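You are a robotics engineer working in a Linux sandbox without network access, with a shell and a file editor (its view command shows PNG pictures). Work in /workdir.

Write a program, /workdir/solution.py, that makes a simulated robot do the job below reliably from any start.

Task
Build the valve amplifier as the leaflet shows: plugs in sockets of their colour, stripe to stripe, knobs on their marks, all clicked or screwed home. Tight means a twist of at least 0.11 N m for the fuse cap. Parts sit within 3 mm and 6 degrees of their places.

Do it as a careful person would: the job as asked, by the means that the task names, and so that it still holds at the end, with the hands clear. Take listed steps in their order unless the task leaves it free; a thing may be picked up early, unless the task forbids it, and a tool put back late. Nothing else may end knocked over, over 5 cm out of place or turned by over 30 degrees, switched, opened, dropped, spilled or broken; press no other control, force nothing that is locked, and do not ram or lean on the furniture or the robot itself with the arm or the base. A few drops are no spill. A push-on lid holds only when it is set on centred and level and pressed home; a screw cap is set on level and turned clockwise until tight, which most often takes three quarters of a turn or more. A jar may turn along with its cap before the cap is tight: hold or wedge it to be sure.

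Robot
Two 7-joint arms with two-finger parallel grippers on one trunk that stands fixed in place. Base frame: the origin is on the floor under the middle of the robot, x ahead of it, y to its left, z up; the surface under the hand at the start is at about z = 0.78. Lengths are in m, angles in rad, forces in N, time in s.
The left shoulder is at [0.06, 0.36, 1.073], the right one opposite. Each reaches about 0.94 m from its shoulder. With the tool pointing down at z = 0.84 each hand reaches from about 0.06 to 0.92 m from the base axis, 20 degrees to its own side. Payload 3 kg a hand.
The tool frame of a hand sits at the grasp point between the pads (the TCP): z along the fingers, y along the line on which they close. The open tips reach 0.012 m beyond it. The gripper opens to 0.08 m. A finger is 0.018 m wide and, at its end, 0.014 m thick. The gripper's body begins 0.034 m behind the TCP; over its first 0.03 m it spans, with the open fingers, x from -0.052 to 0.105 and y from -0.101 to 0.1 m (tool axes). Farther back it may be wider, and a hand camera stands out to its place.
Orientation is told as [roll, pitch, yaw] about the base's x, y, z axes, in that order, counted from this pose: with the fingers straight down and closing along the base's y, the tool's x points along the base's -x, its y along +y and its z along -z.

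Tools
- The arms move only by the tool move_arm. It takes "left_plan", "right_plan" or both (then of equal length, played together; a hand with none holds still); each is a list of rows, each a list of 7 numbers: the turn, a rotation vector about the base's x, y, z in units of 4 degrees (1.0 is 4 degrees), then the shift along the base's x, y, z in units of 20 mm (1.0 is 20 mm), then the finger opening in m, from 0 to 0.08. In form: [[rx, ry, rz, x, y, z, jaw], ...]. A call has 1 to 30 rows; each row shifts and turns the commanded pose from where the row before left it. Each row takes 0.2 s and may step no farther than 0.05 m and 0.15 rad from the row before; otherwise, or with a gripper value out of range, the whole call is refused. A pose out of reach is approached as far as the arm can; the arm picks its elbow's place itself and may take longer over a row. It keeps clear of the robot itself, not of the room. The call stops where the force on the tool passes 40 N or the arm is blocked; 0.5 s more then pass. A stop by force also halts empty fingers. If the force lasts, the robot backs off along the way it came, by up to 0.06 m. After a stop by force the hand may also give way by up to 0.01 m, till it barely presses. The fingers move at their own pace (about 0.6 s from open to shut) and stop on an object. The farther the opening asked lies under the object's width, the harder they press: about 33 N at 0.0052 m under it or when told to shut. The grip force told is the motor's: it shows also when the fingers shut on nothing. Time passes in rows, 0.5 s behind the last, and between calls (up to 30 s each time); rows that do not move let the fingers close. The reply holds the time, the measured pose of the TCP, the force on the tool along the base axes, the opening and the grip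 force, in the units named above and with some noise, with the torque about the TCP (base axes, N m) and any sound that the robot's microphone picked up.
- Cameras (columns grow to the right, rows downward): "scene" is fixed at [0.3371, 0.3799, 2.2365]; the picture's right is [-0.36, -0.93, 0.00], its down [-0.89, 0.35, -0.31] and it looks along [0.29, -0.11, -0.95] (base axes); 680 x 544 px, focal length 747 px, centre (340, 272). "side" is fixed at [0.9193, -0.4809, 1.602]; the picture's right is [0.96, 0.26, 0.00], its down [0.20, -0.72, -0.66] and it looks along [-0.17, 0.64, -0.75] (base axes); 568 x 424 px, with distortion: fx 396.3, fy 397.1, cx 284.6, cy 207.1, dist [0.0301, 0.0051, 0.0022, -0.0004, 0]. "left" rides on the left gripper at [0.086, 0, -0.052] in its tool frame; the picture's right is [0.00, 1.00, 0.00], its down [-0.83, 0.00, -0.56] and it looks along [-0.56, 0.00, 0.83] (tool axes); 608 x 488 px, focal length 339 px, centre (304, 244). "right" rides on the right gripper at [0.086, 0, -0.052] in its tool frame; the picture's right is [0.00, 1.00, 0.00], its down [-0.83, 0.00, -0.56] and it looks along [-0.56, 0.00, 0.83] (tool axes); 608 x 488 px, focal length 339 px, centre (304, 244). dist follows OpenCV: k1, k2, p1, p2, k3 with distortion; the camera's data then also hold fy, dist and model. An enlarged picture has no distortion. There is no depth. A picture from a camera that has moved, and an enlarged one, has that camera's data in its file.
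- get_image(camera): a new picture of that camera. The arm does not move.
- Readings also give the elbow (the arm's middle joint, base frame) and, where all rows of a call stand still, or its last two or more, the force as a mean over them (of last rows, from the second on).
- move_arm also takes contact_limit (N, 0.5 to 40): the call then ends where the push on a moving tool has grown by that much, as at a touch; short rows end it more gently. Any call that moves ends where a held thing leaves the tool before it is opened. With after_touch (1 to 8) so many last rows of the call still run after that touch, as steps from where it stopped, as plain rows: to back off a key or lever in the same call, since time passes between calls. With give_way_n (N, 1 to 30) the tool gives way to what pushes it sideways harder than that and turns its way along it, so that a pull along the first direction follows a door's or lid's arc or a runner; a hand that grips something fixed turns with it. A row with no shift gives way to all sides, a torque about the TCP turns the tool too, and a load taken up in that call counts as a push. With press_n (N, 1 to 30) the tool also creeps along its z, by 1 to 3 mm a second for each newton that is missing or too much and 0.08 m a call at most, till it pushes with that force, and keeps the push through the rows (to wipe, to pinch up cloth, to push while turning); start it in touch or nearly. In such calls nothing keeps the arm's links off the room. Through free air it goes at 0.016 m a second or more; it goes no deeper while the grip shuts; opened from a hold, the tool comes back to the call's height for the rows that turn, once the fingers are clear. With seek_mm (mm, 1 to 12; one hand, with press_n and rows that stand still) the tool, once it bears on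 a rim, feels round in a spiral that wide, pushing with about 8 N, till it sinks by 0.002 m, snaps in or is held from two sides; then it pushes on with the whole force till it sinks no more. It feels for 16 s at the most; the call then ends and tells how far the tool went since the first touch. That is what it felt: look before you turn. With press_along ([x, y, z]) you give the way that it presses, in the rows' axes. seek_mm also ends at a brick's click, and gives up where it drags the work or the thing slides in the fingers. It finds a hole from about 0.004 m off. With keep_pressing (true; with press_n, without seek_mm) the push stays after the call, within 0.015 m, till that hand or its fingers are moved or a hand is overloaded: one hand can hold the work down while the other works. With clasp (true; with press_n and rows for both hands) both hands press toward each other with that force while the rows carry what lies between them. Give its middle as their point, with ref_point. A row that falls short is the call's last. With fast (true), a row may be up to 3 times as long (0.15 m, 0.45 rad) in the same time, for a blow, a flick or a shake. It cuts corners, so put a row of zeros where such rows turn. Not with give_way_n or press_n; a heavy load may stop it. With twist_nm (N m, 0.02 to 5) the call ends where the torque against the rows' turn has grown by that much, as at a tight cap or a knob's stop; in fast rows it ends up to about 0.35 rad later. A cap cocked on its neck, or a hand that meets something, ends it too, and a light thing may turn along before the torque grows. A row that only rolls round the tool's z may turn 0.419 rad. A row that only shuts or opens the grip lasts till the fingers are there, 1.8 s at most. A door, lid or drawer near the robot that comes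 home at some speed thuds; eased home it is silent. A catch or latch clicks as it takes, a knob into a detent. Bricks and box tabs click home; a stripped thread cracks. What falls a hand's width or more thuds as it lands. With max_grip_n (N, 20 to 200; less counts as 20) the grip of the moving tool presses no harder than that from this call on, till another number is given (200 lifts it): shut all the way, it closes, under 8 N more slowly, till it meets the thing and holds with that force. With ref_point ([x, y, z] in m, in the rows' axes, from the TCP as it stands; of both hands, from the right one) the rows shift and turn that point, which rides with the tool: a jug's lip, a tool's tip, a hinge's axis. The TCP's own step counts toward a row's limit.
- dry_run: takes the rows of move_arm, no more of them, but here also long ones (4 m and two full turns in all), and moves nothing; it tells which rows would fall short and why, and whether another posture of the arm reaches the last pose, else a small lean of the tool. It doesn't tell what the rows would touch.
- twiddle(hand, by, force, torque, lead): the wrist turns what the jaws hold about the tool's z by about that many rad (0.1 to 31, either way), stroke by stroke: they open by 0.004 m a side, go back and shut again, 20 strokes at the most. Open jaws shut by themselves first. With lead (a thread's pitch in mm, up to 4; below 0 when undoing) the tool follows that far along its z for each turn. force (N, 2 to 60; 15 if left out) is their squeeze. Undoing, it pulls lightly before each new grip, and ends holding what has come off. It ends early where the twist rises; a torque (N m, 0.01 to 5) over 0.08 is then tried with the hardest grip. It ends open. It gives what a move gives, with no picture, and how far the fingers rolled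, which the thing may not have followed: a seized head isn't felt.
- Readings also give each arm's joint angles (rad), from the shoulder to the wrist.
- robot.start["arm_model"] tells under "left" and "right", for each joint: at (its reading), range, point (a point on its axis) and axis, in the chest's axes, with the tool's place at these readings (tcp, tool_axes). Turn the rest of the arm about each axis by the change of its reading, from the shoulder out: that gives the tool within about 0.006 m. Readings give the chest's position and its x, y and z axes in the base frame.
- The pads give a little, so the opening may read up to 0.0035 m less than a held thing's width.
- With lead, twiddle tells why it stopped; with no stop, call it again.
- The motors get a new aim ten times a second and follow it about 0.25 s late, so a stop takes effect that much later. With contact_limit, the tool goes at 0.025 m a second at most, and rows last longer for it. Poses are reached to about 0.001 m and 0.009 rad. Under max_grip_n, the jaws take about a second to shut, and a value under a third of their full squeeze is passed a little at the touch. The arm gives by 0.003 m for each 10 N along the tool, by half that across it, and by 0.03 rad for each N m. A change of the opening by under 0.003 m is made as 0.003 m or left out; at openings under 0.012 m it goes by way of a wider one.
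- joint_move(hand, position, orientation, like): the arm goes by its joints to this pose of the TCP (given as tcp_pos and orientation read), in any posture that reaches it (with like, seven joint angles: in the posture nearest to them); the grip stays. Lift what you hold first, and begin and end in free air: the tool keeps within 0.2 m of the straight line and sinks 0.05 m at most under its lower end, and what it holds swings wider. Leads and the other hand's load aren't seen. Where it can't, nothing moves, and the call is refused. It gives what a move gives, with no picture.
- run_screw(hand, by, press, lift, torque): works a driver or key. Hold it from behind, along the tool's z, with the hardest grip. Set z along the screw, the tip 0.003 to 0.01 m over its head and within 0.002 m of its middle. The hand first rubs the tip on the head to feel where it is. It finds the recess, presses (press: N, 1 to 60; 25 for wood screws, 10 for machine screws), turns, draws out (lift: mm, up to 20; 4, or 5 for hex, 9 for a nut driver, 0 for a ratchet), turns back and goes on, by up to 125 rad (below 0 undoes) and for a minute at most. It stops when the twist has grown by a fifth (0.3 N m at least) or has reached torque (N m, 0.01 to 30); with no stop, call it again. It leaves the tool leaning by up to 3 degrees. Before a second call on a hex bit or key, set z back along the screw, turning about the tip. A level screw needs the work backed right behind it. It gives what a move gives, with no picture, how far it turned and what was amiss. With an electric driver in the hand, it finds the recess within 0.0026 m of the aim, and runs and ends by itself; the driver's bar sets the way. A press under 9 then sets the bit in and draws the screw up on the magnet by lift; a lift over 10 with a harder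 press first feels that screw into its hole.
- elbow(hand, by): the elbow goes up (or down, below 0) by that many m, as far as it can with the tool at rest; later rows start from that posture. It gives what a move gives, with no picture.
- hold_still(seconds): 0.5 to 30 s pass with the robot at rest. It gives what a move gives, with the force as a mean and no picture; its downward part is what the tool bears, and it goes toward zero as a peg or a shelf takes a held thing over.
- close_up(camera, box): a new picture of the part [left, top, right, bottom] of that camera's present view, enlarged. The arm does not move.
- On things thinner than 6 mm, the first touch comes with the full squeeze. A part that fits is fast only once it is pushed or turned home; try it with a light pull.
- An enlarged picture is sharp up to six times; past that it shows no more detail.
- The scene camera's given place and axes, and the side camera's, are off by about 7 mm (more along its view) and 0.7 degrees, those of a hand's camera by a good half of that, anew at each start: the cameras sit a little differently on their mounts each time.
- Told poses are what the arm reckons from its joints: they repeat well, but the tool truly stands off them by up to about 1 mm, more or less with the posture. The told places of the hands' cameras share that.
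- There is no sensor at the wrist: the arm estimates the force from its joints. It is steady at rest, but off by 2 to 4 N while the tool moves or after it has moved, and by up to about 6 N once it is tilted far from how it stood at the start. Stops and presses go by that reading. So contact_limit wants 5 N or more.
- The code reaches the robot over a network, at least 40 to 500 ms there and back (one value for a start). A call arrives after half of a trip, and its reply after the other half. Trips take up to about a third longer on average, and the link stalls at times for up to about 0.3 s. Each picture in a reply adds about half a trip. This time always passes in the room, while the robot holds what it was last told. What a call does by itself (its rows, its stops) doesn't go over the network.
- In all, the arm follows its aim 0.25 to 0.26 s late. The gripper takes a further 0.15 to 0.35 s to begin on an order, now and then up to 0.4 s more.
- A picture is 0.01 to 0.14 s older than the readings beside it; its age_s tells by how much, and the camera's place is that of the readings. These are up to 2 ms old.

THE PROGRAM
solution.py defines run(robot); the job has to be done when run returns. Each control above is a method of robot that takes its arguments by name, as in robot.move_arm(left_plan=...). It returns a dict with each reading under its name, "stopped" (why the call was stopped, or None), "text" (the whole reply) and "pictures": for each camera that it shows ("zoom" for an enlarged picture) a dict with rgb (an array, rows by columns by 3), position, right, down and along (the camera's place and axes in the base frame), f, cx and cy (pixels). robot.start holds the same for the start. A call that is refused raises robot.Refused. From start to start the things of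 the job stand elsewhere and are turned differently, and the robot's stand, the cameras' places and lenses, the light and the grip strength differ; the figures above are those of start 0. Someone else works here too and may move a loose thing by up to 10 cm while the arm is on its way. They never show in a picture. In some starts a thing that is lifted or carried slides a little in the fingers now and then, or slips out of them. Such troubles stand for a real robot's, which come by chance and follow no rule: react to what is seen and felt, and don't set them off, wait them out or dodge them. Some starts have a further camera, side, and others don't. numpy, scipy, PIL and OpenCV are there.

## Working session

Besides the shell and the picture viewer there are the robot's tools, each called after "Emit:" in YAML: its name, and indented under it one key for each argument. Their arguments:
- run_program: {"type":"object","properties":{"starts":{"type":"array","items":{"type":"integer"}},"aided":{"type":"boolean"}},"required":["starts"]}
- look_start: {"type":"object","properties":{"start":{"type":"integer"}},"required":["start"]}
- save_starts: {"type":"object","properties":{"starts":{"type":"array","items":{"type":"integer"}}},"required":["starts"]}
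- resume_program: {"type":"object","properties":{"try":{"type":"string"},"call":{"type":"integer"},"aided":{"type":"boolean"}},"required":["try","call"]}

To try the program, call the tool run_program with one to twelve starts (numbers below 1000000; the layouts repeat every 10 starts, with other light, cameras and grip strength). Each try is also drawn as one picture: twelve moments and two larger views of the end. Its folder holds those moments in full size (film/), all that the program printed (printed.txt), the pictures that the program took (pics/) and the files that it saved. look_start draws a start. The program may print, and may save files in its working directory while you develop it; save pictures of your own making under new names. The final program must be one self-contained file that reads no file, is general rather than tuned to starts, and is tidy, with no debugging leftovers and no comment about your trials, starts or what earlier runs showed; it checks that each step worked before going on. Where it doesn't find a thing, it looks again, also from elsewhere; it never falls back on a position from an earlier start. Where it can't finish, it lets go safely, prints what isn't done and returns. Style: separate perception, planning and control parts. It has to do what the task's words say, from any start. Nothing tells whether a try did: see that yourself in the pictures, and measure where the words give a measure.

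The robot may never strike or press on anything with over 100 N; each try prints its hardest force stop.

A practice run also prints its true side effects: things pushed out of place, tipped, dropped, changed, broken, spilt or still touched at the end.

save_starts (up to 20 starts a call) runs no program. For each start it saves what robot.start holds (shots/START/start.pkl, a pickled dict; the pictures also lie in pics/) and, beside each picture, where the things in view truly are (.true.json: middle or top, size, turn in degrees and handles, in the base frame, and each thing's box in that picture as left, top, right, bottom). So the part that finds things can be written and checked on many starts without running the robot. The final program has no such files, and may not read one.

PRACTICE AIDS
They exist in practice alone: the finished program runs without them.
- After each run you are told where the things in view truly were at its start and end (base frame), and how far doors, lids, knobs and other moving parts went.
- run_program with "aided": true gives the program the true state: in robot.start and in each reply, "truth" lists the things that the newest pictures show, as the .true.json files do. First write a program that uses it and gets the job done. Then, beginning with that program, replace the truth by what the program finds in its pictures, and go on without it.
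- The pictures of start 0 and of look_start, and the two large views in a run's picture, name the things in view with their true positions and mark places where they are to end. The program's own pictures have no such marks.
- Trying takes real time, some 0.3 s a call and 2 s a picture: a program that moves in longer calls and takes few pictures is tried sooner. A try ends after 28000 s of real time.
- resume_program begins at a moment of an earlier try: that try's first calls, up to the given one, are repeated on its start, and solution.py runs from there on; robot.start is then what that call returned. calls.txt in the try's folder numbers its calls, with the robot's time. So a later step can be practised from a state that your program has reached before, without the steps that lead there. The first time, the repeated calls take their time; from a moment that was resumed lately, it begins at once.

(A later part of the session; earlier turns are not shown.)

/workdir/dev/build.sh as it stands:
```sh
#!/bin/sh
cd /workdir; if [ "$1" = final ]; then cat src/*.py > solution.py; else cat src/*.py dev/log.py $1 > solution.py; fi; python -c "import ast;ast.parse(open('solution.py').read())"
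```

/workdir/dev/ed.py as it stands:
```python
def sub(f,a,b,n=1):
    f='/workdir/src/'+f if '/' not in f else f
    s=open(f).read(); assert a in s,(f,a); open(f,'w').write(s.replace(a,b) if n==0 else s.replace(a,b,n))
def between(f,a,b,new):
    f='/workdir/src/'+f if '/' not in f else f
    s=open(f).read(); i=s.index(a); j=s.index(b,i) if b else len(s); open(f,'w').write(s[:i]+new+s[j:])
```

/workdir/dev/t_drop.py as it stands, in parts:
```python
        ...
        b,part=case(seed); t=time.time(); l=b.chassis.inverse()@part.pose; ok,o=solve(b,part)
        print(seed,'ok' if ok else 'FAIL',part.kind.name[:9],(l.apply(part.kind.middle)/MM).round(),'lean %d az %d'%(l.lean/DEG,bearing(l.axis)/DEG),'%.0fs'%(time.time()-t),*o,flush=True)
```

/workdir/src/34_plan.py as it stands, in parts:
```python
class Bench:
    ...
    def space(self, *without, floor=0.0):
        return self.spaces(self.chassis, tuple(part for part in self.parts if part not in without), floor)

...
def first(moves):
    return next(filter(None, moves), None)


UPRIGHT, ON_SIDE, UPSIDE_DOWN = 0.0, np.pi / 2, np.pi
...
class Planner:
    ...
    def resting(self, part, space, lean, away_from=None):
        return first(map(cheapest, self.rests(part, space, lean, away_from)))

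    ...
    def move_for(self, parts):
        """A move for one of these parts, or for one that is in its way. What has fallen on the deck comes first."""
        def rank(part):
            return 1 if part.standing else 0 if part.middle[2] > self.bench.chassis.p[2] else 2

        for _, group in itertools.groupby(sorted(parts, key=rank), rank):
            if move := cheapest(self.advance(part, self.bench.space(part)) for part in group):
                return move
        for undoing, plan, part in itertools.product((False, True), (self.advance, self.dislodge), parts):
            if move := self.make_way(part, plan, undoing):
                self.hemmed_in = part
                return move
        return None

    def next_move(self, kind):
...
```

```bash
cd /workdir/dev && sed -i "s/^        print(seed,'ok' if ok/        __import__('gc').collect(); print(int(open('\/proc\/self\/statm').read().split()[1])*4\/\/1000,'MB',seed,'ok' if ok/" t_drop.py && cat ../src/32_space.py && cat top.py && (ulimit -v 1700000; OMP_NUM_THREADS=1 timeout 200 python t_drop.py 'range(1200,1215)' | cut -c1-200)
```

```text
def solid_points(solids, step):
    return np.concatenate([pose.apply(shape.surface(step)) for shape, pose in solids])


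HAND_POINTS = np.concatenate([solid_points(HAND_SOLIDS[:1], 7 * MM), solid_points(HAND_SOLIDS[1:3], 21 * MM),
                              solid_points(HAND_SOLIDS[3:6], 9 * MM), solid_points(HAND_SOLIDS[6:], 25 * MM)])
FOREARM_POINTS = solid_points([(rod(-120, 120, 52), Pose()), (rod(0, 300, 58), Pose(R=rot_y(np.pi / 2)))], 40 * MM)


@lru_cache(50)
def hand_points(opening):
    return np.concatenate([HAND_POINTS, solid_points(finger_solids(opening), 6.5 * MM)])


@cache
def skin(shape, step):
    return shape.surface(step)


def load_points(kind, grip):
    return grip.inverse().apply(skin(kind.shape, 10 * MM))


class Space:
    """The bench as a height map. What clears it can also be lifted straight up."""

    CELL = 1 * MM
    MARGINS = np.array([1, 3, 6, 11, 22]) * MM
    HEADROOM = np.array([1, 2.5, 3, 4, 20]) * MM
    LOW, HIGH = np.array([-0.30, -0.82]), np.array([0.45, 0.82])
    LAMP = Block((148, 450), (200, 460), (200, 600))    # the room round the lamp that hangs over a corner of the mat

    def __init__(self, chassis, parts, floor=0.0):
        self.frame = chassis.inverse()
        x, y = (np.arange(a, b, self.CELL) for a, b in zip(self.LOW, self.HIGH))
        on_mat = np.outer((x > MAT.low[0]) & (x < MAT.high[0]), (y > MAT.low[1]) & (y < MAT.high[1]))
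        heights = np.where(on_mat, MAT.top, MAT.bottom) + floor
        # The leaflet and the appliances behind the mat lean away from it.
        behind = np.maximum(x - MAT.high[0] - 10 * MM, 0)[:, None]
        leaflet = np.where(behind > 0, MAT.top + 50 * MM + 1.8 * behind, -1)
        heights = np.maximum(heights, np.where(abs(y) < 0.225, leaflet, MAT.bottom + 1.6 * behind - 15 * MM))
        self.heights = heights.astype(np.float32)
        for shape, place in CHASSIS_SOLIDS:
            self._add(shape, Pose(place))
        for part in parts:
            self._add(part.kind.shape, self.frame @ part.pose)
        self.heights = cv2.morphologyEx(self.heights, cv2.MORPH_CLOSE, np.ones((3, 3), np.uint8))
        self.grown = [self.heights]
        for extra in np.diff(self.MARGINS, prepend=0):
            size = 2 * round(extra / self.CELL) + 1
            self.grown.append(cv2.dilate(self.grown[-1], cv2.getStructuringElement(cv2.MORPH_ELLIPSE, (size, size))))
        del self.grown[0]

    def _cells(self, local):
        index = np.rint((local[..., :2] - self.LOW.astype(local.dtype)) / self.CELL).astype(np.int32)
        rows, columns = self.heights.shape
        return np.clip(index[..., 0], 0, rows - 1) * columns + np.clip(index[..., 1], 0, columns - 1)

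    def _add(self, shape, pose):
        points = pose.apply(skin(shape, self.CELL))
        np.maximum.at(self.heights.ravel(), self._cells(points), points[:, 2].astype(np.float32))

    def gaps(self, poses, points, levels=slice(None)):
        """For each margin and each pose, the least height of the points over the bench."""
        local = self.frame @ poses
        points = points.astype(np.float32)
        gaps = [np.zeros((len(self.grown[levels]), 0))]
        for begin in range(0, len(local), 400):
            some = local[begin:begin + 400]
            world = points @ np.swapaxes(some.R, 1, 2).astype(np.float32) + some.p[:, None].astype(np.float32)
            cells = self._cells(world)
            gaps.append([(world[..., 2] - heights.ravel()[cells]).min(axis=1) for heights in self.grown[levels]])
        return np.concatenate(gaps, axis=1)

    def room(self, poses, points):
        """1 where the points have plenty of room at a pose, down to 0 where they barely clear, else -1."""
        room = np.full(len(poses), -1.0)
        some = self.gaps(poses, points[::11], slice(0, 1))[0] > self.HEADROOM[0]
        grades = np.clip(self.gaps(poses[some], points, slice(0, 4)) / self.HEADROOM[:4, None], 0, 1)
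        room[some] = np.where(grades[0] >= 1, 0.05 + np.array([0.45, 0.3, 0.2]) @ grades[1:], -1.0)
        return room

    def lift(self, poses, points):
        """How far each pose has to rise for the points to be safe in fast travel."""
        return np.maximum(self.HEADROOM[-1] - self.gaps(poses, points, slice(-1, None))[0], 0)

    def passable(self, poses, points):
        """Whether the points keep about half of that room at all the poses."""
        return self.gaps(poses, points, slice(-2, -1)).min() > self.HEADROOM[-1] / 2

    def at_lamp(self, tools):
        return self.LAMP.holds((self.frame @ tools).apply(HAND_POINTS[::9])).any(axis=-1)

    def from_edge(self, places):
        """How far places are behind the front edge of the mat, which is all but that of the table."""
        return self.frame.apply(places)[..., 0] - MAT.low[0]

    def hazard(self, places):
        """How bad a fall would be at these places: a part may roll off the table, or lodge on the deck."""
        on_deck = CHASSIS_BODY.holds(self.frame.apply(places) * [1, 1, 0], 1 * MM)
        return np.maximum(1 - self.from_edge(places) / 0.16, 0.5 * on_deck)

    def support(self, kind, place):
        """The height at which this kind of part would stand at a place: on its seat, or over the deck, mat or table."""
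        local = self.frame.apply(place)
        tops = [solid.top for solid in (CHASSIS_BODY, MAT) if solid.holds(np.append(local[:2], solid.top - MM))]
        seats = [seat[2] for seat in kind.seats if level_distance(seat, local) < 4 * MM]
        return max(seats, default=max(tops, default=MAT.bottom) + RING_HEIGHT * kind.plug) - self.frame.p[2]

    def covers(self, part):
        """Whether something lies over a part and keeps it down. What is inside a hollow one does not count."""
        if part.kind in (COVER, SHIELD):
            return False
        points = part.pose.apply(core_points(part.kind.shape))
        points = self.frame.apply(points[points[:, 2] > part.middle[2]])
        return np.any(self.heights.ravel()[self._cells(points)] > points[:, 2] + 6 * MM)

    def lets_slide(self, part, way):
        """Whether a part could slide this way, giving way a little to what it brushes, and stay on what it rests on."""
        kind, end = part.kind, part.middle + way
        spine = kind.middle + (skin(kind.shape, 4 * MM) - kind.middle) * [0.65, 0.65, 0.85]
        points = (self.frame @ part.pose.shifted(spaced(0, way, 4 * MM))).apply(spine)
        gaps = (points[..., 2] - self.heights.ravel()[self._cells(points)]).min(axis=1)
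        drop = self.support(kind, part.middle) - self.support(kind, end + 10 * MM * unit(way))
        off_edge = self.from_edge(end) > min(self.from_edge(part.middle), 50 * MM) - MM
        return gaps.min() >= min(gaps[0], 0) and drop < 20 * MM and off_edge

    def is_free(self, place, radius):
        """Whether a disc at this place would have nothing on it."""
        disc = np.multiply.outer(np.linspace(0, radius, 5), heading(np.arange(24) * 15 * DEG)).reshape(-1, 3)
        return self.gaps(Pose().shifted([place]), disc, slice(2, 3))[0, 0] > -2 * MM

    @cached_property
    def bare_room(self):
        """For each cell, how far the mat is bare all round it."""
        return cv2.distanceTransform((abs(self.heights - MAT.top) < 1 * MM).astype(np.uint8), cv2.DIST_C, 3) * self.CELL

    @property
    def roomiest(self):
        cell = np.array(np.unravel_index(self.bare_room.argmax(), self.bare_room.shape))
        return self.frame.inverse().apply([*self.LOW + self.CELL * cell, MAT.top])

    def bare_spots(self, radius, wishes):
        """For each wished place the nearest other spot on the mat that has this much free room all round."""
        room = self.bare_room
        cells = 5 * np.argwhere(room[::5, ::5] > radius)
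        places = self.frame.inverse() @ Pose().shifted(np.insert(self.LOW + self.CELL * cells, 2, MAT.top, axis=1))
        costs, spots = -2 * np.minimum(room[tuple(cells.T)], radius + 30 * MM), []
        for wish in wishes:
            if np.isfinite(costs).any():
                spots.append(places[np.argmin(costs + level_distance(places.p, wish))])
                costs[level_distance(places.p, spots[-1].p) < 60 * MM] = np.inf
        return spots

    def in_sight(self, eyes, targets):
        """For an eye, or for each of several, which of the targets nothing hides."""
        eyes, targets = self.frame.apply(eyes), self.frame.apply(targets)
        toward = unit(eyes[..., None, :] - targets)
        along = (targets + distance * toward for distance in np.arange(8, 160, 4) * MM)
        return np.all([points[..., 2] > self.heights.ravel()[self._cells(points)] for points in along], axis=0)


def way_inward(reach, space, start, points):
    """Tool poses that take a load away from the table's edge, by the way on which it is least likely to be lost."""
    best, least = Pose.stack([start]), np.inf
    depth = 0.11 - space.from_edge(start.p)
    for turn in np.arange(-60, 61, 15) * DEG if depth > 30 * MM else ():
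        line = start.shifted(spaced(0, heading(turn - space.frame.yaw) * depth / np.cos(turn), 3 * MM))
        needed = np.maximum(10 * MM - space.gaps(line, points, slice(2, 3))[0], 0)
        heights = np.maximum.accumulate(needed)[3:]     # it rises a little ahead of each obstacle
        path = Pose.stack([start, line[:-3].raised(heights)])
        risk = np.mean(np.linspace(1, 0, len(heights)) ** 2 * (heights + 15 * MM)) / np.cos(turn)
        if risk < least and reach.posture(path).ease.min() > STRAINED:
            best, least = path, risk
    return best


def route(reach, space, start, goal, points, loaded=False):
    """Tool poses that rise, cross over everything and end straight over the goal, or None.

    A load stays over the table, and is turned at that end of the way where a fall would do less harm.
    """
    def waypoint(pose, inward, righting):
        pose = pose.turned(righting * swing(pose.axis, -UP), pose.p)
        pose = pose.raised(space.lift(Pose.stack([pose]), points)[0])
        inward = min(inward, max(space.from_edge(pose.p) - 80 * MM, 0)) if loaded else inward
        return pose.shifted(inward * unit((reach.shoulder - pose.p) * [1, 1, 0]))

    def ways():
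        safer, other = sorted((start, goal), key=lambda end: space.hazard(end.p))
        if loaded and space.hazard(other.p) > space.hazard(safer.p) + 0.2:
            yield [other.shifted((safer.p - other.p) * [1, 1, 0])]
        yield []
        for way in [(0.04, 0), (0.1, 0), (-0.05, 0), (0.1, 0.8)]:
            yield [waypoint(start, *way), waypoint(goal, *way)]

    best, most = None, -np.inf
    for way in ways():
        path = Pose.stack([reach.between(a, b) for a, b in zip([start, *way], [*way, goal])])
        needed = path.p[:, 2] + space.lift(path, points)
        arch = np.minimum(np.maximum.accumulate(needed), np.maximum.accumulate(needed[::-1])[::-1])
        path = path.raised(arch - path.p[:, 2])
        posture = reach.posture(path)
        jerk = np.linalg.norm(np.diff(path.R, axis=0), axis=(1, 2)).max()
        if min(posture.ease[[0, -1]]) < -0.25:
            return None
        merit = min(posture.ease.min(), 0.1) - 10 * max(jerk - 0.25, 0) - 0.5 * space.at_lamp(path).any()
        if merit > most:
            best, most = path, merit
        if most > min(posture.ease[0], posture.ease[-1], 0.1) - 0.05:
            break
    return best if most > -0.6 else None


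def may_swing(reach, space, path, points):
    """Whether a move by the joints is safe. The longer it is, the farther it may stray from the path foreseen."""
    length = np.linalg.norm(np.diff(path.p, axis=0), axis=1).sum()
    chord = Pose(np.linspace(path.p[0], path.p[-1], len(path)), path.R)
    sag = 0.1 * length * np.sin(np.linspace(0, np.pi, len(path)))
    ways = Pose.stack([path.raised(-sag), chord.raised(-sag)])
    return (length < 0.45 and not space.at_lamp(path).any() and space.passable(ways, points)
            and space.passable(reach.posture(ways).forearm, FOREARM_POINTS))


from t_plan import *
def top(b,k=1.0,extra=None):
    im=np.full((int(520*k),int(1000*k),3),200,np.uint8); inv=b.chassis.inverse()
    px=lambda P:np.stack([(0.5-P[...,1])*1000*k,(0.26-P[...,0])*1000*k],-1)
    def poly(P,c): h=cv2.convexHull(px(P).astype(np.int32)); cv2.fillConvexPoly(im,h,c); cv2.polylines(im,[h],True,(0,0,0))
    poly(MAT.hull,(120,160,120))
    for s,p in CHASSIS_SOLIDS: poly(s.hull+p,(170,170,170))
    col={RING:(80,160,220),COVER:(40,40,40),CAPACITOR:(255,80,0),RECTIFIER:(90,90,90),POWER:(20,60,120),DRIVER:(0,0,255),SHIELD:(230,230,230),KNOB:(180,240,250),JEWEL:(0,200,0),FUSE_CAP:(0,0,0)}
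    for q in sorted(b.parts,key=lambda q:q.middle[2]):
        P=(inv@q.pose); poly(P.apply(q.kind.shape.hull),col[q.kind])
        if q.kind.plug: cv2.circle(im,tuple(px(P.p).astype(int).tolist()),3,(255,255,255),-1)
    if extra is not None:
        for p in px(inv.apply(extra)).astype(int): cv2.circle(im,tuple(p.tolist()),1,(255,0,255))
    return im
if __name__=='__main__':
    ims=[label(top(mkbench(st),.75),str(st)) for st in range(10)]
    cv2.imwrite('/tmp/m.png',np.vstack([np.hstack(ims[i:i+2]) for i in range(0,10,2)]))
164 MB 1200 ok valve shi [  18. -238.  -18.] lean 0 az 0 0s valR0(0/0,0.6)
200 MB 1201 ok pilot jew [ -44. -358.  -36.] lean 89 az 79 1s pilL>mat(31/60,5.7)
208 MB 1202 ok driver va [-140.  179.  -31.] lean 92 az 85 0s driL>ring(32/60,1.9)
258 MB 1203 ok fuse cap [-163.    4.  -33.] lean 89 az -118 2s fusR>mat(11/5,2.9) fusR>mat(30/60,2.9)
174 MB 1204 ok driver va [ 38. 424. -31.] lean 91 az -41 2s driL>mat(12/10,2.5) driL>ring(40/50,1.7)
213 MB 1205 ok transform [-100.   24.   29.] lean 89 az 52 1s traL>mat(35/55,3.0)
243 MB 1206 ok rectifier [ 38. 207. -26.] lean 84 az -9 4s recL>PUSH(30/30,4.5) recL>mat(11/14,5.3) recL>ring(31/60,2.2)
243 MB 1207 ok driver va [-105.  195.  -31.] lean 92 az 179 0s driR>ring(24/70,4.3)
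243 MB 1208 ok driver va [ 78. 372. -31.] lean 92 az 174 1s driL>ring(22/70,2.6)
243 MB 1209 ok power val [  6. 213. -31.] lean 89 az 159 2s powL>mat(10/10,2.9) powL>ring(40/50,1.7)
243 MB 1210 ok capacitor [-94. 296. -31.] lean 89 az -86 1s capL>ring(30/60,3.0)
242 MB 1211 ok control k [ 100. -232.  -37.] lean 180 az -3 27s conR>mat(20/20,6.6) conR>mat(55/35,5.4) conR>mat(35/55,3.6)
281 MB 1212 FAIL transform [141. 110. -17.] lean 89 az -66 13s
319 MB 1213 ok transform [ 115. -213.  -17.] lean 89 az -179 4s traR>PUSH(30/30,2.2) traR>mat(15/15,3.4) traR>mat(45/45,2.4)
255 MB 1214 ok power val [-32.  51.  15.] lean 89 az -21 4s powR>mat(0/0,3.8) powR>ring(20/70,2.7)
```

```bash
cd /workdir/dev && cat > /tmp/e2.py <<'EOF'
import sys; sys.path.insert(0,'/workdir/dev')
from ed import *
f='34_plan.py'
sub(f,'''                self.hemmed_in = part
                return move
        return None
''','''                self.hemmed_in = part
                return move
        return first(self.resting(part, self.bench.space(part), ON_SIDE, part) for part in parts if not part.standing)
''')
EOF
python /tmp/e2.py; ./build.sh; awk 'length>120' ../src/*.py; (ulimit -v 1700000; OMP_NUM_THREADS=1 timeout 500 python t_plan.py 3 7 0 9 > /tmp/p1.txt 2>&1 & OMP_NUM_THREADS=1 timeout 500 python t_drop.py 'range(1215,1300)' > /tmp/d2.txt 2>&1; wait); cat /tmp/p1.txt;  grep -c " ok " /tmp/d2.txt; grep -hv " ok " /tmp/d2.txt | cut -c1-250
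```

```text
3 39s traL2(5/5,0.9) traR1(20/20,1.2) traR0(20/20,2.8) capL1(11/10,0.4) capL>mat(0/0,2.8) capL>ring(40/50,2.4) capL0(20/20,0.8) recL0(0/0,0.0) powL>ring(35/60,1.7) powL2(0/0,0.0) powL>ring(29/60,2.0) powL3(0/0,0.0) powL>ring(39/50,2.4) powL1(10/10,0.2) powL>mat(1/0,2.5) powL>ring(40/50,2.3) powL0(20/20,0.5) driL>ring(49/40,3.2) driL1(0/0,0.0) driL>ring(34/60,3.8) driL0(0/0,0.0) valR0(0/0,0.6) valR1(21/20,1.1) conL0(49/50,3.1) conR1(10/10,0.8) conR>mat(2/0,1.6) conR2(10/10,0.9) pilL0(4/5,0.8) fusR>mat(7/5,1.9) fusL0(0/0,0.3) stroke 18
7 53s traR1(15/15,1.6) traR>mat(30/30,6.3) traL2(35/35,2.7) traL>mat(26/26,11.7) traR>mat(0/0,3.0) traL0(30/30,1.6) capL>ring(20/70,3.1) capL1(20/20,0.5) capL>mat(31/30,5.7) capR>ring(30/60,3.9) capL0(30/30,1.3) recL0(9/10,0.2) powL>ring(35/60,1.7) powL3(0/0,0.0) powL>ring(42/60,2.5) powL2(0/0,0.2) powL>ring(30/60,3.1) powL1(20/20,0.4) powL>ring(23/70,6.7) powL0(30/30,1.0) driR>ring(22/70,2.8) driL1(0/0,0.0) driL>ring(23/70,4.0) driL0(10/10,0.2) valR0(5/5,0.7) valR1(15/15,1.0) conR>mat(1/0,3.8) conR0(50/50,2.5) conR1(30/30,1.1) conR>mat(4/5,1.4) conR2(10/10,0.8) pilR0(5/5,0.9) fusR>mat(1/0,1.7) fusL0(0/0,0.3) stroke 18
0 39s traR1(30/30,1.5) traL0(20/20,3.3) traR>mat(40/40,3.6) traL2(10/10,0.8) capL>ring(28/60,2.0) capL1(0/0,0.0) capL>ring(41/50,2.9) capL0(10/10,0.2) recL>ring(23/70,3.4) recL0(0/0,0.0) powL>ring(40/50,1.6) powL0(0/0,0.0) powL>ring(29/60,2.0) powL2(0/0,0.0) powL>ring(22/70,3.3) powL1(0/0,0.0) powL>ring(24/70,4.8) powL3(0/0,0.0) driL>ring(53/40,3.3) driL1(0/0,0.0) driL>ring(21/70,3.9) driL0(0/0,0.0) valR0(2/0,0.6) valL1(1/0,0.6) conR0(45/45,2.8) conR1(10/10,0.9) conR>mat(0/0,1.7) conL2(10/10,1.0) pilR0(9/10,0.9) fusR>mat(6/5,1.2) fusL0(0/0,0.4) stroke 18
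9 43s traL0(10/10,0.8) traR>mat(25/25,1.7) traL2(0/0,0.6) traL1(25/25,3.1) capL0(1/0,0.0) driL>ring(28/70,5.0) capL>mat(20/0,6.2) capL>ring(40/50,1.7) capL1(0/0,0.0) recL>ring(14/70,2.6) recL0(0/0,0.0) powL>ring(45/50,1.8) powL0(0/0,0.0) powL>ring(45/50,1.7) powL2(0/0,0.0) powL>ring(31/60,1.8) powL1(0/0,0.0) powL>ring(20/70,2.5) powL3(0/0,0.0) driL1(0/0,0.0) driL>ring(40/50,2.1) driL0(0/0,0.0) valL0(0/0,0.6) valR>mat(45/45,2.3) valL1(5/5,0.7) conR0(50/50,3.3) conL>mat(1/0,1.8) conL1(10/10,1.2) conL>mat(2/0,1.7) conL2(10/10,1.1) pilL0(4/5,0.8) fusL0(1/0,0.6) stroke 18
82
286 MB 1257 FAIL transform [167. 144. -20.] lean 180 az 77 11s
286 MB 1279 FAIL transform [ 144. -176.  -20.] lean 179 az -155 19s
291 MB 1285 FAIL transform [144.  56. -17.] lean 89 az -137 11s
```

```bash
cd /workdir/dev && ./build.sh && tail -5 ../solution.py && df -h /workdir | tail -1 && du -sh ../runs
```

```text
    except BaseException: log(traceback.format_exc()); builtins.print(traceback.format_exc()[-500:])
    log('end')
Builder.TRIES=8
_ds=Builder.do_step
Builder.do_step=lambda s,k:(_ds(s,k),log('== step',k.name,s.bench.free_seats(k),'MB',__import__('resource').getrusage(0).ru_maxrss//1000))[0]
/dev/vda        252G  5.8G   76G   8% /
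4.1G	../runs
```

Emit:
run_program:
  starts: [62,63,64,68,69]

```text
start 62: the program ran to its end; ended at 1829 s after 824 calls; force stops 0; side effects: none; picture: runs/033_start62/film.png
truly, at the start (base frame, m): transformer cover middle [0.922, -0.154, 0.814], turned -40.0 degrees; transformer cover middle [0.567, -0.119, 0.814], turned 152.0 degrees; transformer cover middle [0.895, 0.245, 0.814], turned -62.0 degrees; valve shield middle [0.735, -0.085, 0.816], turned 92.0 degrees; valve shield middle [0.618, -0.3, 0.816], turned -47.0 degrees; power valve middle [0.794, 0.573, 0.803], turned -97.0 degrees; power valve middle [0.588, 0.422, 0.803], turned -110.0 degrees; power valve middle [0.72, 0.452, 0.803], turned -161.0 degrees; power valve middle [0.549, 0.583, 0.803], turned -162.0 degrees; rectifier valve middle [0.752, 0.385, 0.842], turned -72.0 degrees; driver valve middle [0.561, 0.233, 0.803], turned 158.0 degrees; driver valve middle [0.646, 0.623, 0.797], turned 43.0 degrees; capacitor can middle [0.677, 0.385, 0.831], turned -66.0 degrees; capacitor can middle [0.571, 0.32, 0.804], turned -72.0 degrees; control knob middle [0.675, -0.117, 0.797], turned -4.0 degrees; control knob middle [0.657, -0.162, 0.797], turned -130.0 degrees
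truly, at the end (base frame, m): transformer cover middle [0.806, 0.009, 0.86], turned -90.0 degrees; transformer cover middle [0.807, 0.272, 0.86], turned -90.0 degrees; transformer cover middle [0.807, 0.14, 0.86], turned -90.0 degrees; valve shield middle [0.665, 0.042, 0.862], turned -18.0 degrees; valve shield middle [0.667, 0.238, 0.862], turned 164.0 degrees; power valve middle [0.738, 0.212, 0.888], turned -90.0 degrees; power valve middle [0.735, 0.005, 0.887], turned -90.0 degrees; power valve middle [0.735, 0.275, 0.887], turned -90.0 degrees; power valve middle [0.735, 0.068, 0.887], turned -89.0 degrees; rectifier valve middle [0.735, 0.14, 0.887], turned -91.0 degrees; driver valve middle [0.667, 0.042, 0.871], turned -90.0 degrees; driver valve middle [0.667, 0.238, 0.871], turned -91.0 degrees; capacitor can middle [0.806, 0.204, 0.876], turned -89.0 degrees; capacitor can middle [0.806, 0.076, 0.876], turned -89.0 degrees; control knob middle [0.66, 0.14, 0.844], turned -90.0 degrees; control knob middle [0.66, 0.095, 0.844], turned -90.0 degrees
The amplifier is built.

start 63: the program ran to its end; ended at 2320 s after 1045 calls; force stops 0; side effects: none; picture: runs/033_start63/film.png
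truly, at the start (base frame, m): transformer cover middle [0.868, -0.193, 0.814], turned 154.0 degrees; transformer cover middle [0.887, -0.358, 0.814], turned 69.0 degrees; transformer cover middle [0.847, 0.32, 0.814], turned -85.0 degrees; valve shield middle [0.732, -0.21, 0.816], turned -90.0 degrees; valve shield middle [0.897, -0.286, 0.816], turned -88.0 degrees; power valve middle [0.548, 0.211, 0.803], turned -77.0 degrees; power valve middle [0.803, 0.579, 0.795], turned -119.0 degrees; power valve middle [0.699, 0.518, 0.8], turned 155.0 degrees; power valve middle [0.54, 0.446, 0.802], turned 111.0 degrees; rectifier valve middle [0.752, 0.285, 0.842], turned -72.0 degrees; driver valve middle [0.566, 0.336, 0.803], turned -180.0 degrees; driver valve middle [0.642, 0.454, 0.803], turned -12.0 degrees; capacitor can middle [0.677, 0.285, 0.831], turned -66.0 degrees; capacitor can middle [0.82, 0.391, 0.804], turned 43.0 degrees; control knob middle [0.645, -0.169, 0.797], turned 57.0 degrees; control knob middle [0.657, -0.262, 0.797], turned -130.0 degrees
truly, at the end (base frame, m): transformer cover middle [0.807, -0.092, 0.86], turned -90.0 degrees; transformer cover middle [0.807, 0.04, 0.86], turned 90.0 degrees; transformer cover middle [0.807, 0.171, 0.86], turned -90.0 degrees; valve shield middle [0.667, -0.058, 0.862], turned -130.0 degrees; valve shield middle [0.667, 0.136, 0.862], turned -85.0 degrees; power valve middle [0.735, -0.095, 0.887], turned -91.0 degrees; power valve middle [0.735, -0.032, 0.887], turned -90.0 degrees; power valve middle [0.735, 0.112, 0.887], turned -89.0 degrees; power valve middle [0.735, 0.175, 0.887], turned -90.0 degrees; rectifier valve middle [0.735, 0.04, 0.887], turned -89.0 degrees; driver valve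 middle [0.667, -0.058, 0.871], turned -90.0 degrees; driver valve middle [0.667, 0.138, 0.871], turned -90.0 degrees; capacitor can middle [0.806, 0.104, 0.876], turned -91.0 degrees; capacitor can middle [0.806, -0.024, 0.876], turned -90.0 degrees; control knob middle [0.66, 0.085, 0.844], turned -92.0 degrees; control knob middle [0.66, 0.04, 0.844], turned -91.0 degrees
Setback: the transformer cover has turned in the fingers.
Setback: the left arm was stopped on its way.
The amplifier is built.

start 64: the program ran to its end; ended at 2023 s after 968 calls; force stops 0; side effects: none; picture: runs/033_start64/film.png
truly, at the start (base frame, m): transformer cover middle [0.91, -0.317, 0.814], turned -16.0 degrees; transformer cover middle [0.742, -0.469, 0.813], turned -172.0 degrees; transformer cover middle [0.902, 0.161, 0.814], turned 17.0 degrees; valve shield middle [0.782, -0.292, 0.816], turned -103.0 degrees; valve shield middle [0.551, -0.416, 0.816], turned 171.0 degrees; power valve middle [0.7, 0.441, 0.803], turned 151.0 degrees; power valve middle [0.536, 0.105, 0.803], turned 174.0 degrees; power valve middle [0.569, 0.164, 0.803], turned -153.0 degrees; power valve middle [0.662, 0.341, 0.803], turned -101.0 degrees; rectifier valve middle [0.787, 0.242, 0.807], turned 14.0 degrees; driver valve middle [0.558, 0.513, 0.795], turned -87.0 degrees; driver valve middle [0.787, 0.402, 0.803], turned 8.0 degrees; capacitor can middle [0.666, 0.268, 0.803], turned 101.0 degrees; capacitor can middle [0.644, 0.458, 0.801], turned 144.0 degrees; control knob middle [0.786, -0.238, 0.797], turned 72.0 degrees; control knob middle [0.644, -0.269, 0.797], turned 136.0 degrees
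truly, at the end (base frame, m): transformer cover middle [0.806, -0.011, 0.86], turned 90.0 degrees; transformer cover middle [0.807, -0.143, 0.86], turned -90.0 degrees; transformer cover middle [0.807, 0.121, 0.86], turned -90.0 degrees; valve shield middle [0.667, -0.108, 0.862], turned 158.0 degrees; valve shield middle [0.667, 0.088, 0.862], turned -10.0 degrees; power valve middle [0.735, 0.062, 0.887], turned -91.0 degrees; power valve middle [0.735, -0.082, 0.888], turned -90.0 degrees; power valve middle [0.735, 0.125, 0.887], turned -90.0 degrees; power valve middle [0.736, -0.145, 0.888], turned -90.0 degrees; rectifier valve middle [0.735, -0.01, 0.888], turned -91.0 degrees; driver valve middle [0.666, 0.088, 0.871], turned -91.0 degrees; driver valve middle [0.667, -0.108, 0.871], turned -90.0 degrees; capacitor can middle [0.806, 0.054, 0.876], turned -90.0 degrees; capacitor can middle [0.806, -0.074, 0.876], turned -90.0 degrees; control knob middle [0.66, -0.055, 0.844], turned -89.0 degrees; control knob middle [0.66, -0.01, 0.844], turned -90.0 degrees
The amplifier is built.

start 68: the program ran to its end; ended at 2386 s after 942 calls; force stops 0; side effects: none; picture: runs/033_start68/film.png
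truly, at the start (base frame, m): transformer cover middle [0.832, -0.11, 0.814], turned -83.0 degrees; transformer cover middle [0.895, -0.263, 0.814], turned 30.0 degrees; transformer cover middle [0.827, 0.391, 0.814], turned 12.0 degrees; valve shield middle [0.742, -0.114, 0.816], turned 95.0 degrees; valve shield middle [0.595, -0.276, 0.816], turned -36.0 degrees; power valve middle [0.705, 0.501, 0.811], turned 62.0 degrees; power valve middle [0.711, 0.622, 0.799], turned 30.0 degrees; power valve middle [0.552, 0.524, 0.803], turned 139.0 degrees; power valve middle [0.562, 0.443, 0.803], turned 178.0 degrees; rectifier valve middle [0.711, 0.377, 0.807], turned -12.0 degrees; driver valve middle [0.548, 0.186, 0.803], turned -175.0 degrees; driver valve middle [0.57, 0.667, 0.795], turned 151.0 degrees; capacitor can middle [0.637, 0.381, 0.804], turned 157.0 degrees; capacitor can middle [0.835, 0.502, 0.804], turned -132.0 degrees; control knob middle [0.657, -0.1, 0.797], turned -60.0 degrees; control knob middle [0.681, -0.165, 0.797], turned 7.0 degrees
truly, at the end (base frame, m): transformer cover middle [0.807, 0.141, 0.86], turned 90.0 degrees; transformer cover middle [0.807, 0.008, 0.86], turned 90.0 degrees; transformer cover middle [0.807, 0.273, 0.86], turned 90.0 degrees; valve shield middle [0.667, 0.042, 0.862], turned -6.0 degrees; valve shield middle [0.667, 0.237, 0.862], turned -167.0 degrees; power valve middle [0.736, 0.275, 0.887], turned -88.0 degrees; power valve middle [0.736, 0.212, 0.888], turned -91.0 degrees; power valve middle [0.735, 0.005, 0.887], turned -89.0 degrees; power valve middle [0.735, 0.068, 0.887], turned -89.0 degrees; rectifier valve middle [0.735, 0.14, 0.887], turned -91.0 degrees; driver valve middle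 [0.668, 0.042, 0.872], turned -91.0 degrees; driver valve middle [0.668, 0.238, 0.872], turned -91.0 degrees; capacitor can middle [0.806, 0.076, 0.876], turned -89.0 degrees; capacitor can middle [0.806, 0.204, 0.876], turned -91.0 degrees; control knob middle [0.66, 0.185, 0.844], turned -90.0 degrees; control knob middle [0.66, 0.14, 0.844], turned -90.0 degrees
Setback: the power valve does not sit right.
The amplifier is built.

start 69: the program ran to its end; ended at 2079 s after 957 calls; force stops 0; side effects: none; picture: runs/033_start69/film.png
truly, at the start (base frame, m): transformer cover middle [0.897, 0.094, 0.814], turned -16.0 degrees; transformer cover middle [0.85, -0.084, 0.814], turned -126.0 degrees; transformer cover middle [0.847, 0.525, 0.814], turned 39.0 degrees; valve shield middle [0.753, 0.044, 0.816], turned 94.0 degrees; valve shield middle [0.758, -0.205, 0.799], turned 6.0 degrees; power valve middle [0.556, 0.756, 0.8], turned -110.0 degrees; power valve middle [0.686, 0.771, 0.795], turned -87.0 degrees; power valve middle [0.611, 0.771, 0.799], turned 33.0 degrees; power valve middle [0.54, 0.508, 0.803], turned 29.0 degrees; rectifier valve middle [0.723, 0.57, 0.807], turned 99.0 degrees; driver valve middle [0.574, 0.342, 0.803], turned -57.0 degrees; driver valve middle [0.842, 0.689, 0.803], turned 4.0 degrees; capacitor can middle [0.675, 0.532, 0.831], turned -68.0 degrees; capacitor can middle [0.882, 0.634, 0.804], turned 19.0 degrees; control knob middle [0.702, 0.064, 0.797], turned 78.0 degrees; control knob middle [0.657, -0.012, 0.797], turned -130.0 degrees
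truly, at the end (base frame, m): transformer cover middle [0.807, 0.158, 0.86], turned -90.0 degrees; transformer cover middle [0.807, 0.422, 0.86], turned 90.0 degrees; transformer cover middle [0.807, 0.29, 0.86], turned -90.0 degrees; valve shield middle [0.667, 0.192, 0.862], turned 26.0 degrees; valve shield middle [0.666, 0.387, 0.862], turned -159.0 degrees; power valve middle [0.735, 0.218, 0.887], turned -90.0 degrees; power valve middle [0.735, 0.425, 0.887], turned -90.0 degrees; power valve middle [0.736, 0.362, 0.888], turned -90.0 degrees; power valve middle [0.735, 0.155, 0.887], turned -90.0 degrees; rectifier valve middle [0.735, 0.29, 0.888], turned -90.0 degrees; driver valve middle [0.668, 0.192, 0.872], turned -90.0 degrees; driver valve middle [0.667, 0.388, 0.871], turned -89.0 degrees; capacitor can middle [0.806, 0.226, 0.876], turned -91.0 degrees; capacitor can middle [0.806, 0.354, 0.876], turned -90.0 degrees; control knob middle [0.66, 0.335, 0.844], turned -90.0 degrees; control knob middle [0.66, 0.29, 0.844], turned -90.0 degrees
The amplifier is built.
```

```bash
cd /workdir/runs && ls 033_start68 033_start68/film && grep -n -B22 -A12 "does not sit right" 033_start68/log.txt | cut -c1-200; for s in 62 63 64 68 69; do tail -12 033_start$s/log.txt | cut -c1-220; done
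```

```text
033_start68:
calls.txt
film
film.png
log.txt
pics
printed.txt
rec00.pkl
rec01.pkl
rec02.pkl
rec03.pkl
rec04.pkl
rec05.pkl
solution.py
trace.pkl

033_start68/film:
00_0s.png
01_57s.png
02_109s.png
03_224s.png
04_362s.png
05_557s.png
06_821s.png
07_1014s.png
08_1259s.png
09_1636s.png
10_2015s.png
11_2386s.png
113- 743   750 c334   SEATED #47 True d0.3/-1.0 s0.47 M rectifier valve 
114- 743   750 c334 == step rectifier valve [] MB 583
115- 746   750 c334 plan 3s power valve [0.712 0.623 0.799] left -> ring tilt 24/60 cost 1.8 grip [-5. -0. 71.]
116- 755   764 c338 examine #48 2 OK from s0.45 power valve [0.711 0.622 0.801] s0.52 
117- 758   764 c338 plan 3s power valve [0.711 0.622 0.801] left -> ring tilt 24/60 cost 1.7 grip [-3. -0. 70.]
118- 762   769 c340   confirm #49 True d0.6/-0.0 s0.46  power valve 
119- 765   775 c343   lower False [-0.2 -0.3  0.2] [-0.1  0.2  0.1] [ 2.4 -0.7  1.3] 0.047
120- 767   778 c344   taken 0.0285 0.029 40.1
121- 788   796 c349   held #50 s0.50/0.51 d [ 1.6 -2.4 -0.2] [-1.4 -0.8 -0. ]   prior 
122- 793   802 c352   lower True [-0.2  0.3 -0.2] [-0.1 -0.   0.2] [-0.6 -1.1  0.3] 0.0285
123- 798   808 c355 plan 0s power valve [0.752 0.526 0.843] left -> 1 tilt 0/0 cost 0.0 grip [ 0.  0. 79.]
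124- 813   826 c364 examine #51 4 OK from s0.00 power valve [0.752 0.528 0.844] s0.47 M 0.98 
125- 813   826 c364 plan 0s power valve [0.752 0.528 0.844] left -> 1 tilt 0/0 cost 0.0 grip [ 0.  0. 79.]
126- 816   830 c366   confirm #52 True d0.3/-0.5 s0.42 M power valve 
127- 818   834 c369   lower False [ 0.  -0.  -0.4] [ 0.2 -0.1  0.2] [ 2.7 -0.9  0.1] 0.0466
128- 820   836 c370   taken 0.0292 0.029 40.3
129- 831   846 c373   held #53 s0.42/0.46 d [ 0.3 -0.1  0.5] [-0.1 -0.1 -2.1] M  prior 
130- 842   854 c377   lower True [-0.4 -0.5  5.5] [-0.2 -0.1  0. ] [ 1.6 -0.7 -1. ] 0.0289
131- 850   858 c380    ! move_arm heard: snap 
132- 850   858 c380   push True h-0.1 [-1.6 -1.1 17.4]
133- 859   864 c384   SEATED #54 False d0.6/6.1 s0.39 M power valve 
134- 869   877 c391 examine #55 3 OK from s0.47 power valve [0.735 0.068 0.889] s0.36 M 1.00 
135: 869   877 c391 >>> Setback: the power valve does not sit right.
136- 875   886 c395 examine #56 2 OK from s0.46 power valve [0.706 0.502 0.813] s0.56 
137- 875   886 c395 plan 0s power valve [0.735 0.068 0.889] left -> 2 tilt 0/0 cost 0.1 grip [ 0.  0. 71.]
138- 879   892 c397   confirm #57 True d0.3/0.4 s0.38 M power valve 
139- 882   898 c399   lower False [0.3 0.1 0.4] [-0.   0.1 -0.1] [ 0.7 -0.6  1.7] 0.047
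140- 884   899 c400   taken 0.0296 0.029 40.0
141- 888   902 c401    ! move_arm heard: pop 
142- 889   902 c402   held #58 s0.45/0.48 d [-1.4  0.4  1.1] [0.4 0.5 0.4] M  prior 
143- 898   908 c405   lower True [ 0.3 -0.2  5.7] [-0.   0.1  0. ] [ 2.6 -2.  -1.4] 0.0296
144- 904   912 c408    ! move_arm heard: snap 
145- 904   912 c408   push True h1.1 [-2.7 -0.7 17.9]
146- 911   918 c412   SEATED #59 True d0.7/-0.2 s0.31 M power valve 
147- 913   918 c412 plan 2s power valve [0.562 0.444 0.803] left -> ring tilt 39/50 cost 2.0 grip [-3.  0. 70.]
2023  1759 c805    ! twiddle fingers rolled: 0.314 strokes: 1 
2033  1766 c807    ! twiddle fingers rolled: 0.314 strokes: 1 
2042  1773 c809    ! twiddle fingers rolled: 0.314 strokes: 1 
2051  1780 c811    ! twiddle fingers rolled: 0.314 strokes: 1 
2059  1787 c813    ! twiddle fingers rolled: 0.314 strokes: 1 
2068  1794 c815    ! twiddle fingers rolled: 0.314 strokes: 1 
2085  1808 c817    ! twiddle fingers rolled: 0.035 strokes: 2 the twist at the wrist rose to the torque asked for
2102  1822 c819    ! twiddle fingers rolled: 0.017 strokes: 2 the twist at the wrist rose to the torque asked for
2105  1826 c823   SEATED #107 True d0.3/-0.0 s0.52 M fuse cap 
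2105  1826 c823 == step fuse cap [] MB 667
2107  1829 c824 >>> The amplifier is built.
2107  1829 c824 end
2484  2245 c1026    ! twiddle fingers rolled: 0.349 strokes: 1 
2494  2252 c1028    ! twiddle fingers rolled: 0.349 strokes: 1 
2505  2259 c1030    ! twiddle fingers rolled: 0.349 strokes: 1 
2516  2267 c1032    ! twiddle fingers rolled: 0.349 strokes: 1 
2526  2274 c1034    ! twiddle fingers rolled: 0.349 strokes: 1 
2536  2281 c1036    ! twiddle fingers rolled: 0.349 strokes: 1 
2556  2296 c1038    ! twiddle fingers rolled: 0.035 strokes: 2 the twist at the wrist rose to the torque asked for
2579  2311 c1040    ! twiddle fingers rolled: 0.035 strokes: 2 the twist at the wrist rose to the torque asked for
2583  2316 c1044   SEATED #132 True d0.7/0.0 s0.59 M fuse cap 
2583  2316 c1044 == step fuse cap [] MB 593
2585  2320 c1045 >>> The amplifier is built.
2585  2320 c1045 end
2158  1950 c948    ! twiddle fingers rolled: 0.349 strokes: 1 
2167  1957 c950    ! twiddle fingers rolled: 0.349 strokes: 1 
2178  1964 c952    ! twiddle fingers rolled: 0.349 strokes: 1 
2189  1970 c954    ! twiddle fingers rolled: 0.349 strokes: 1 
2198  1977 c956    ! twiddle fingers rolled: 0.349 strokes: 1 
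2208  1984 c958    ! twiddle fingers rolled: 0.349 strokes: 1 
2228  1998 c960    ! twiddle fingers rolled: 0.035 strokes: 2 the twist at the wrist rose to the torque asked for
2247  2011 c962    ! twiddle fingers rolled: 0.035 strokes: 2 the twist at the wrist rose to the torque asked for
2250  2016 c966   SEATED #127 True d0.2/0.0 s0.54 M fuse cap 
2250  2016 c966 == step fuse cap [] MB 558
2254  2023 c968 >>> The amplifier is built.
2254  2023 c968 end
2452  2308 c923    ! twiddle fingers rolled: 0.314 strokes: 1 
2460  2316 c925    ! twiddle fingers rolled: 0.314 strokes: 1 
2470  2324 c927    ! twiddle fingers rolled: 0.314 strokes: 1 
2480  2331 c929    ! twiddle fingers rolled: 0.314 strokes: 1 
2490  2339 c931    ! twiddle fingers rolled: 0.314 strokes: 1 
2500  2347 c933    ! twiddle fingers rolled: 0.314 strokes: 1 
2521  2362 c935    ! twiddle fingers rolled: 0.035 strokes: 2 the twist at the wrist rose to the torque asked for
2540  2376 c937    ! twiddle fingers rolled: 0.035 strokes: 2 the twist at the wrist rose to the torque asked for
2546  2382 c941   SEATED #127 True d0.3/0.0 s0.48 M fuse cap 
2546  2382 c941 == step fuse cap [] MB 583
2548  2386 c942 >>> The amplifier is built.
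2548  2386 c942 end
2185  2009 c938    ! twiddle fingers rolled: 0.349 strokes: 1 
2193  2016 c940    ! twiddle fingers rolled: 0.349 strokes: 1 
2201  2023 c942    ! twiddle fingers rolled: 0.349 strokes: 1 
2211  2030 c944    ! twiddle fingers rolled: 0.349 strokes: 1 
2220  2037 c946    ! twiddle fingers rolled: 0.349 strokes: 1 
2229  2044 c948    ! twiddle fingers rolled: 0.349 strokes: 1 
2246  2058 c950    ! twiddle fingers rolled: 0.035 strokes: 2 the twist at the wrist rose to the torque asked for
2262  2071 c952    ! twiddle fingers rolled: 0.035 strokes: 2 the twist at the wrist rose to the torque asked for
2266  2076 c956   SEATED #129 True d0.5/0.0 s0.59 M fuse cap 
2266  2076 c956 == step fuse cap [] MB 577
2267  2078 c957 >>> The amplifier is built.
2267  2078 c957 end
```

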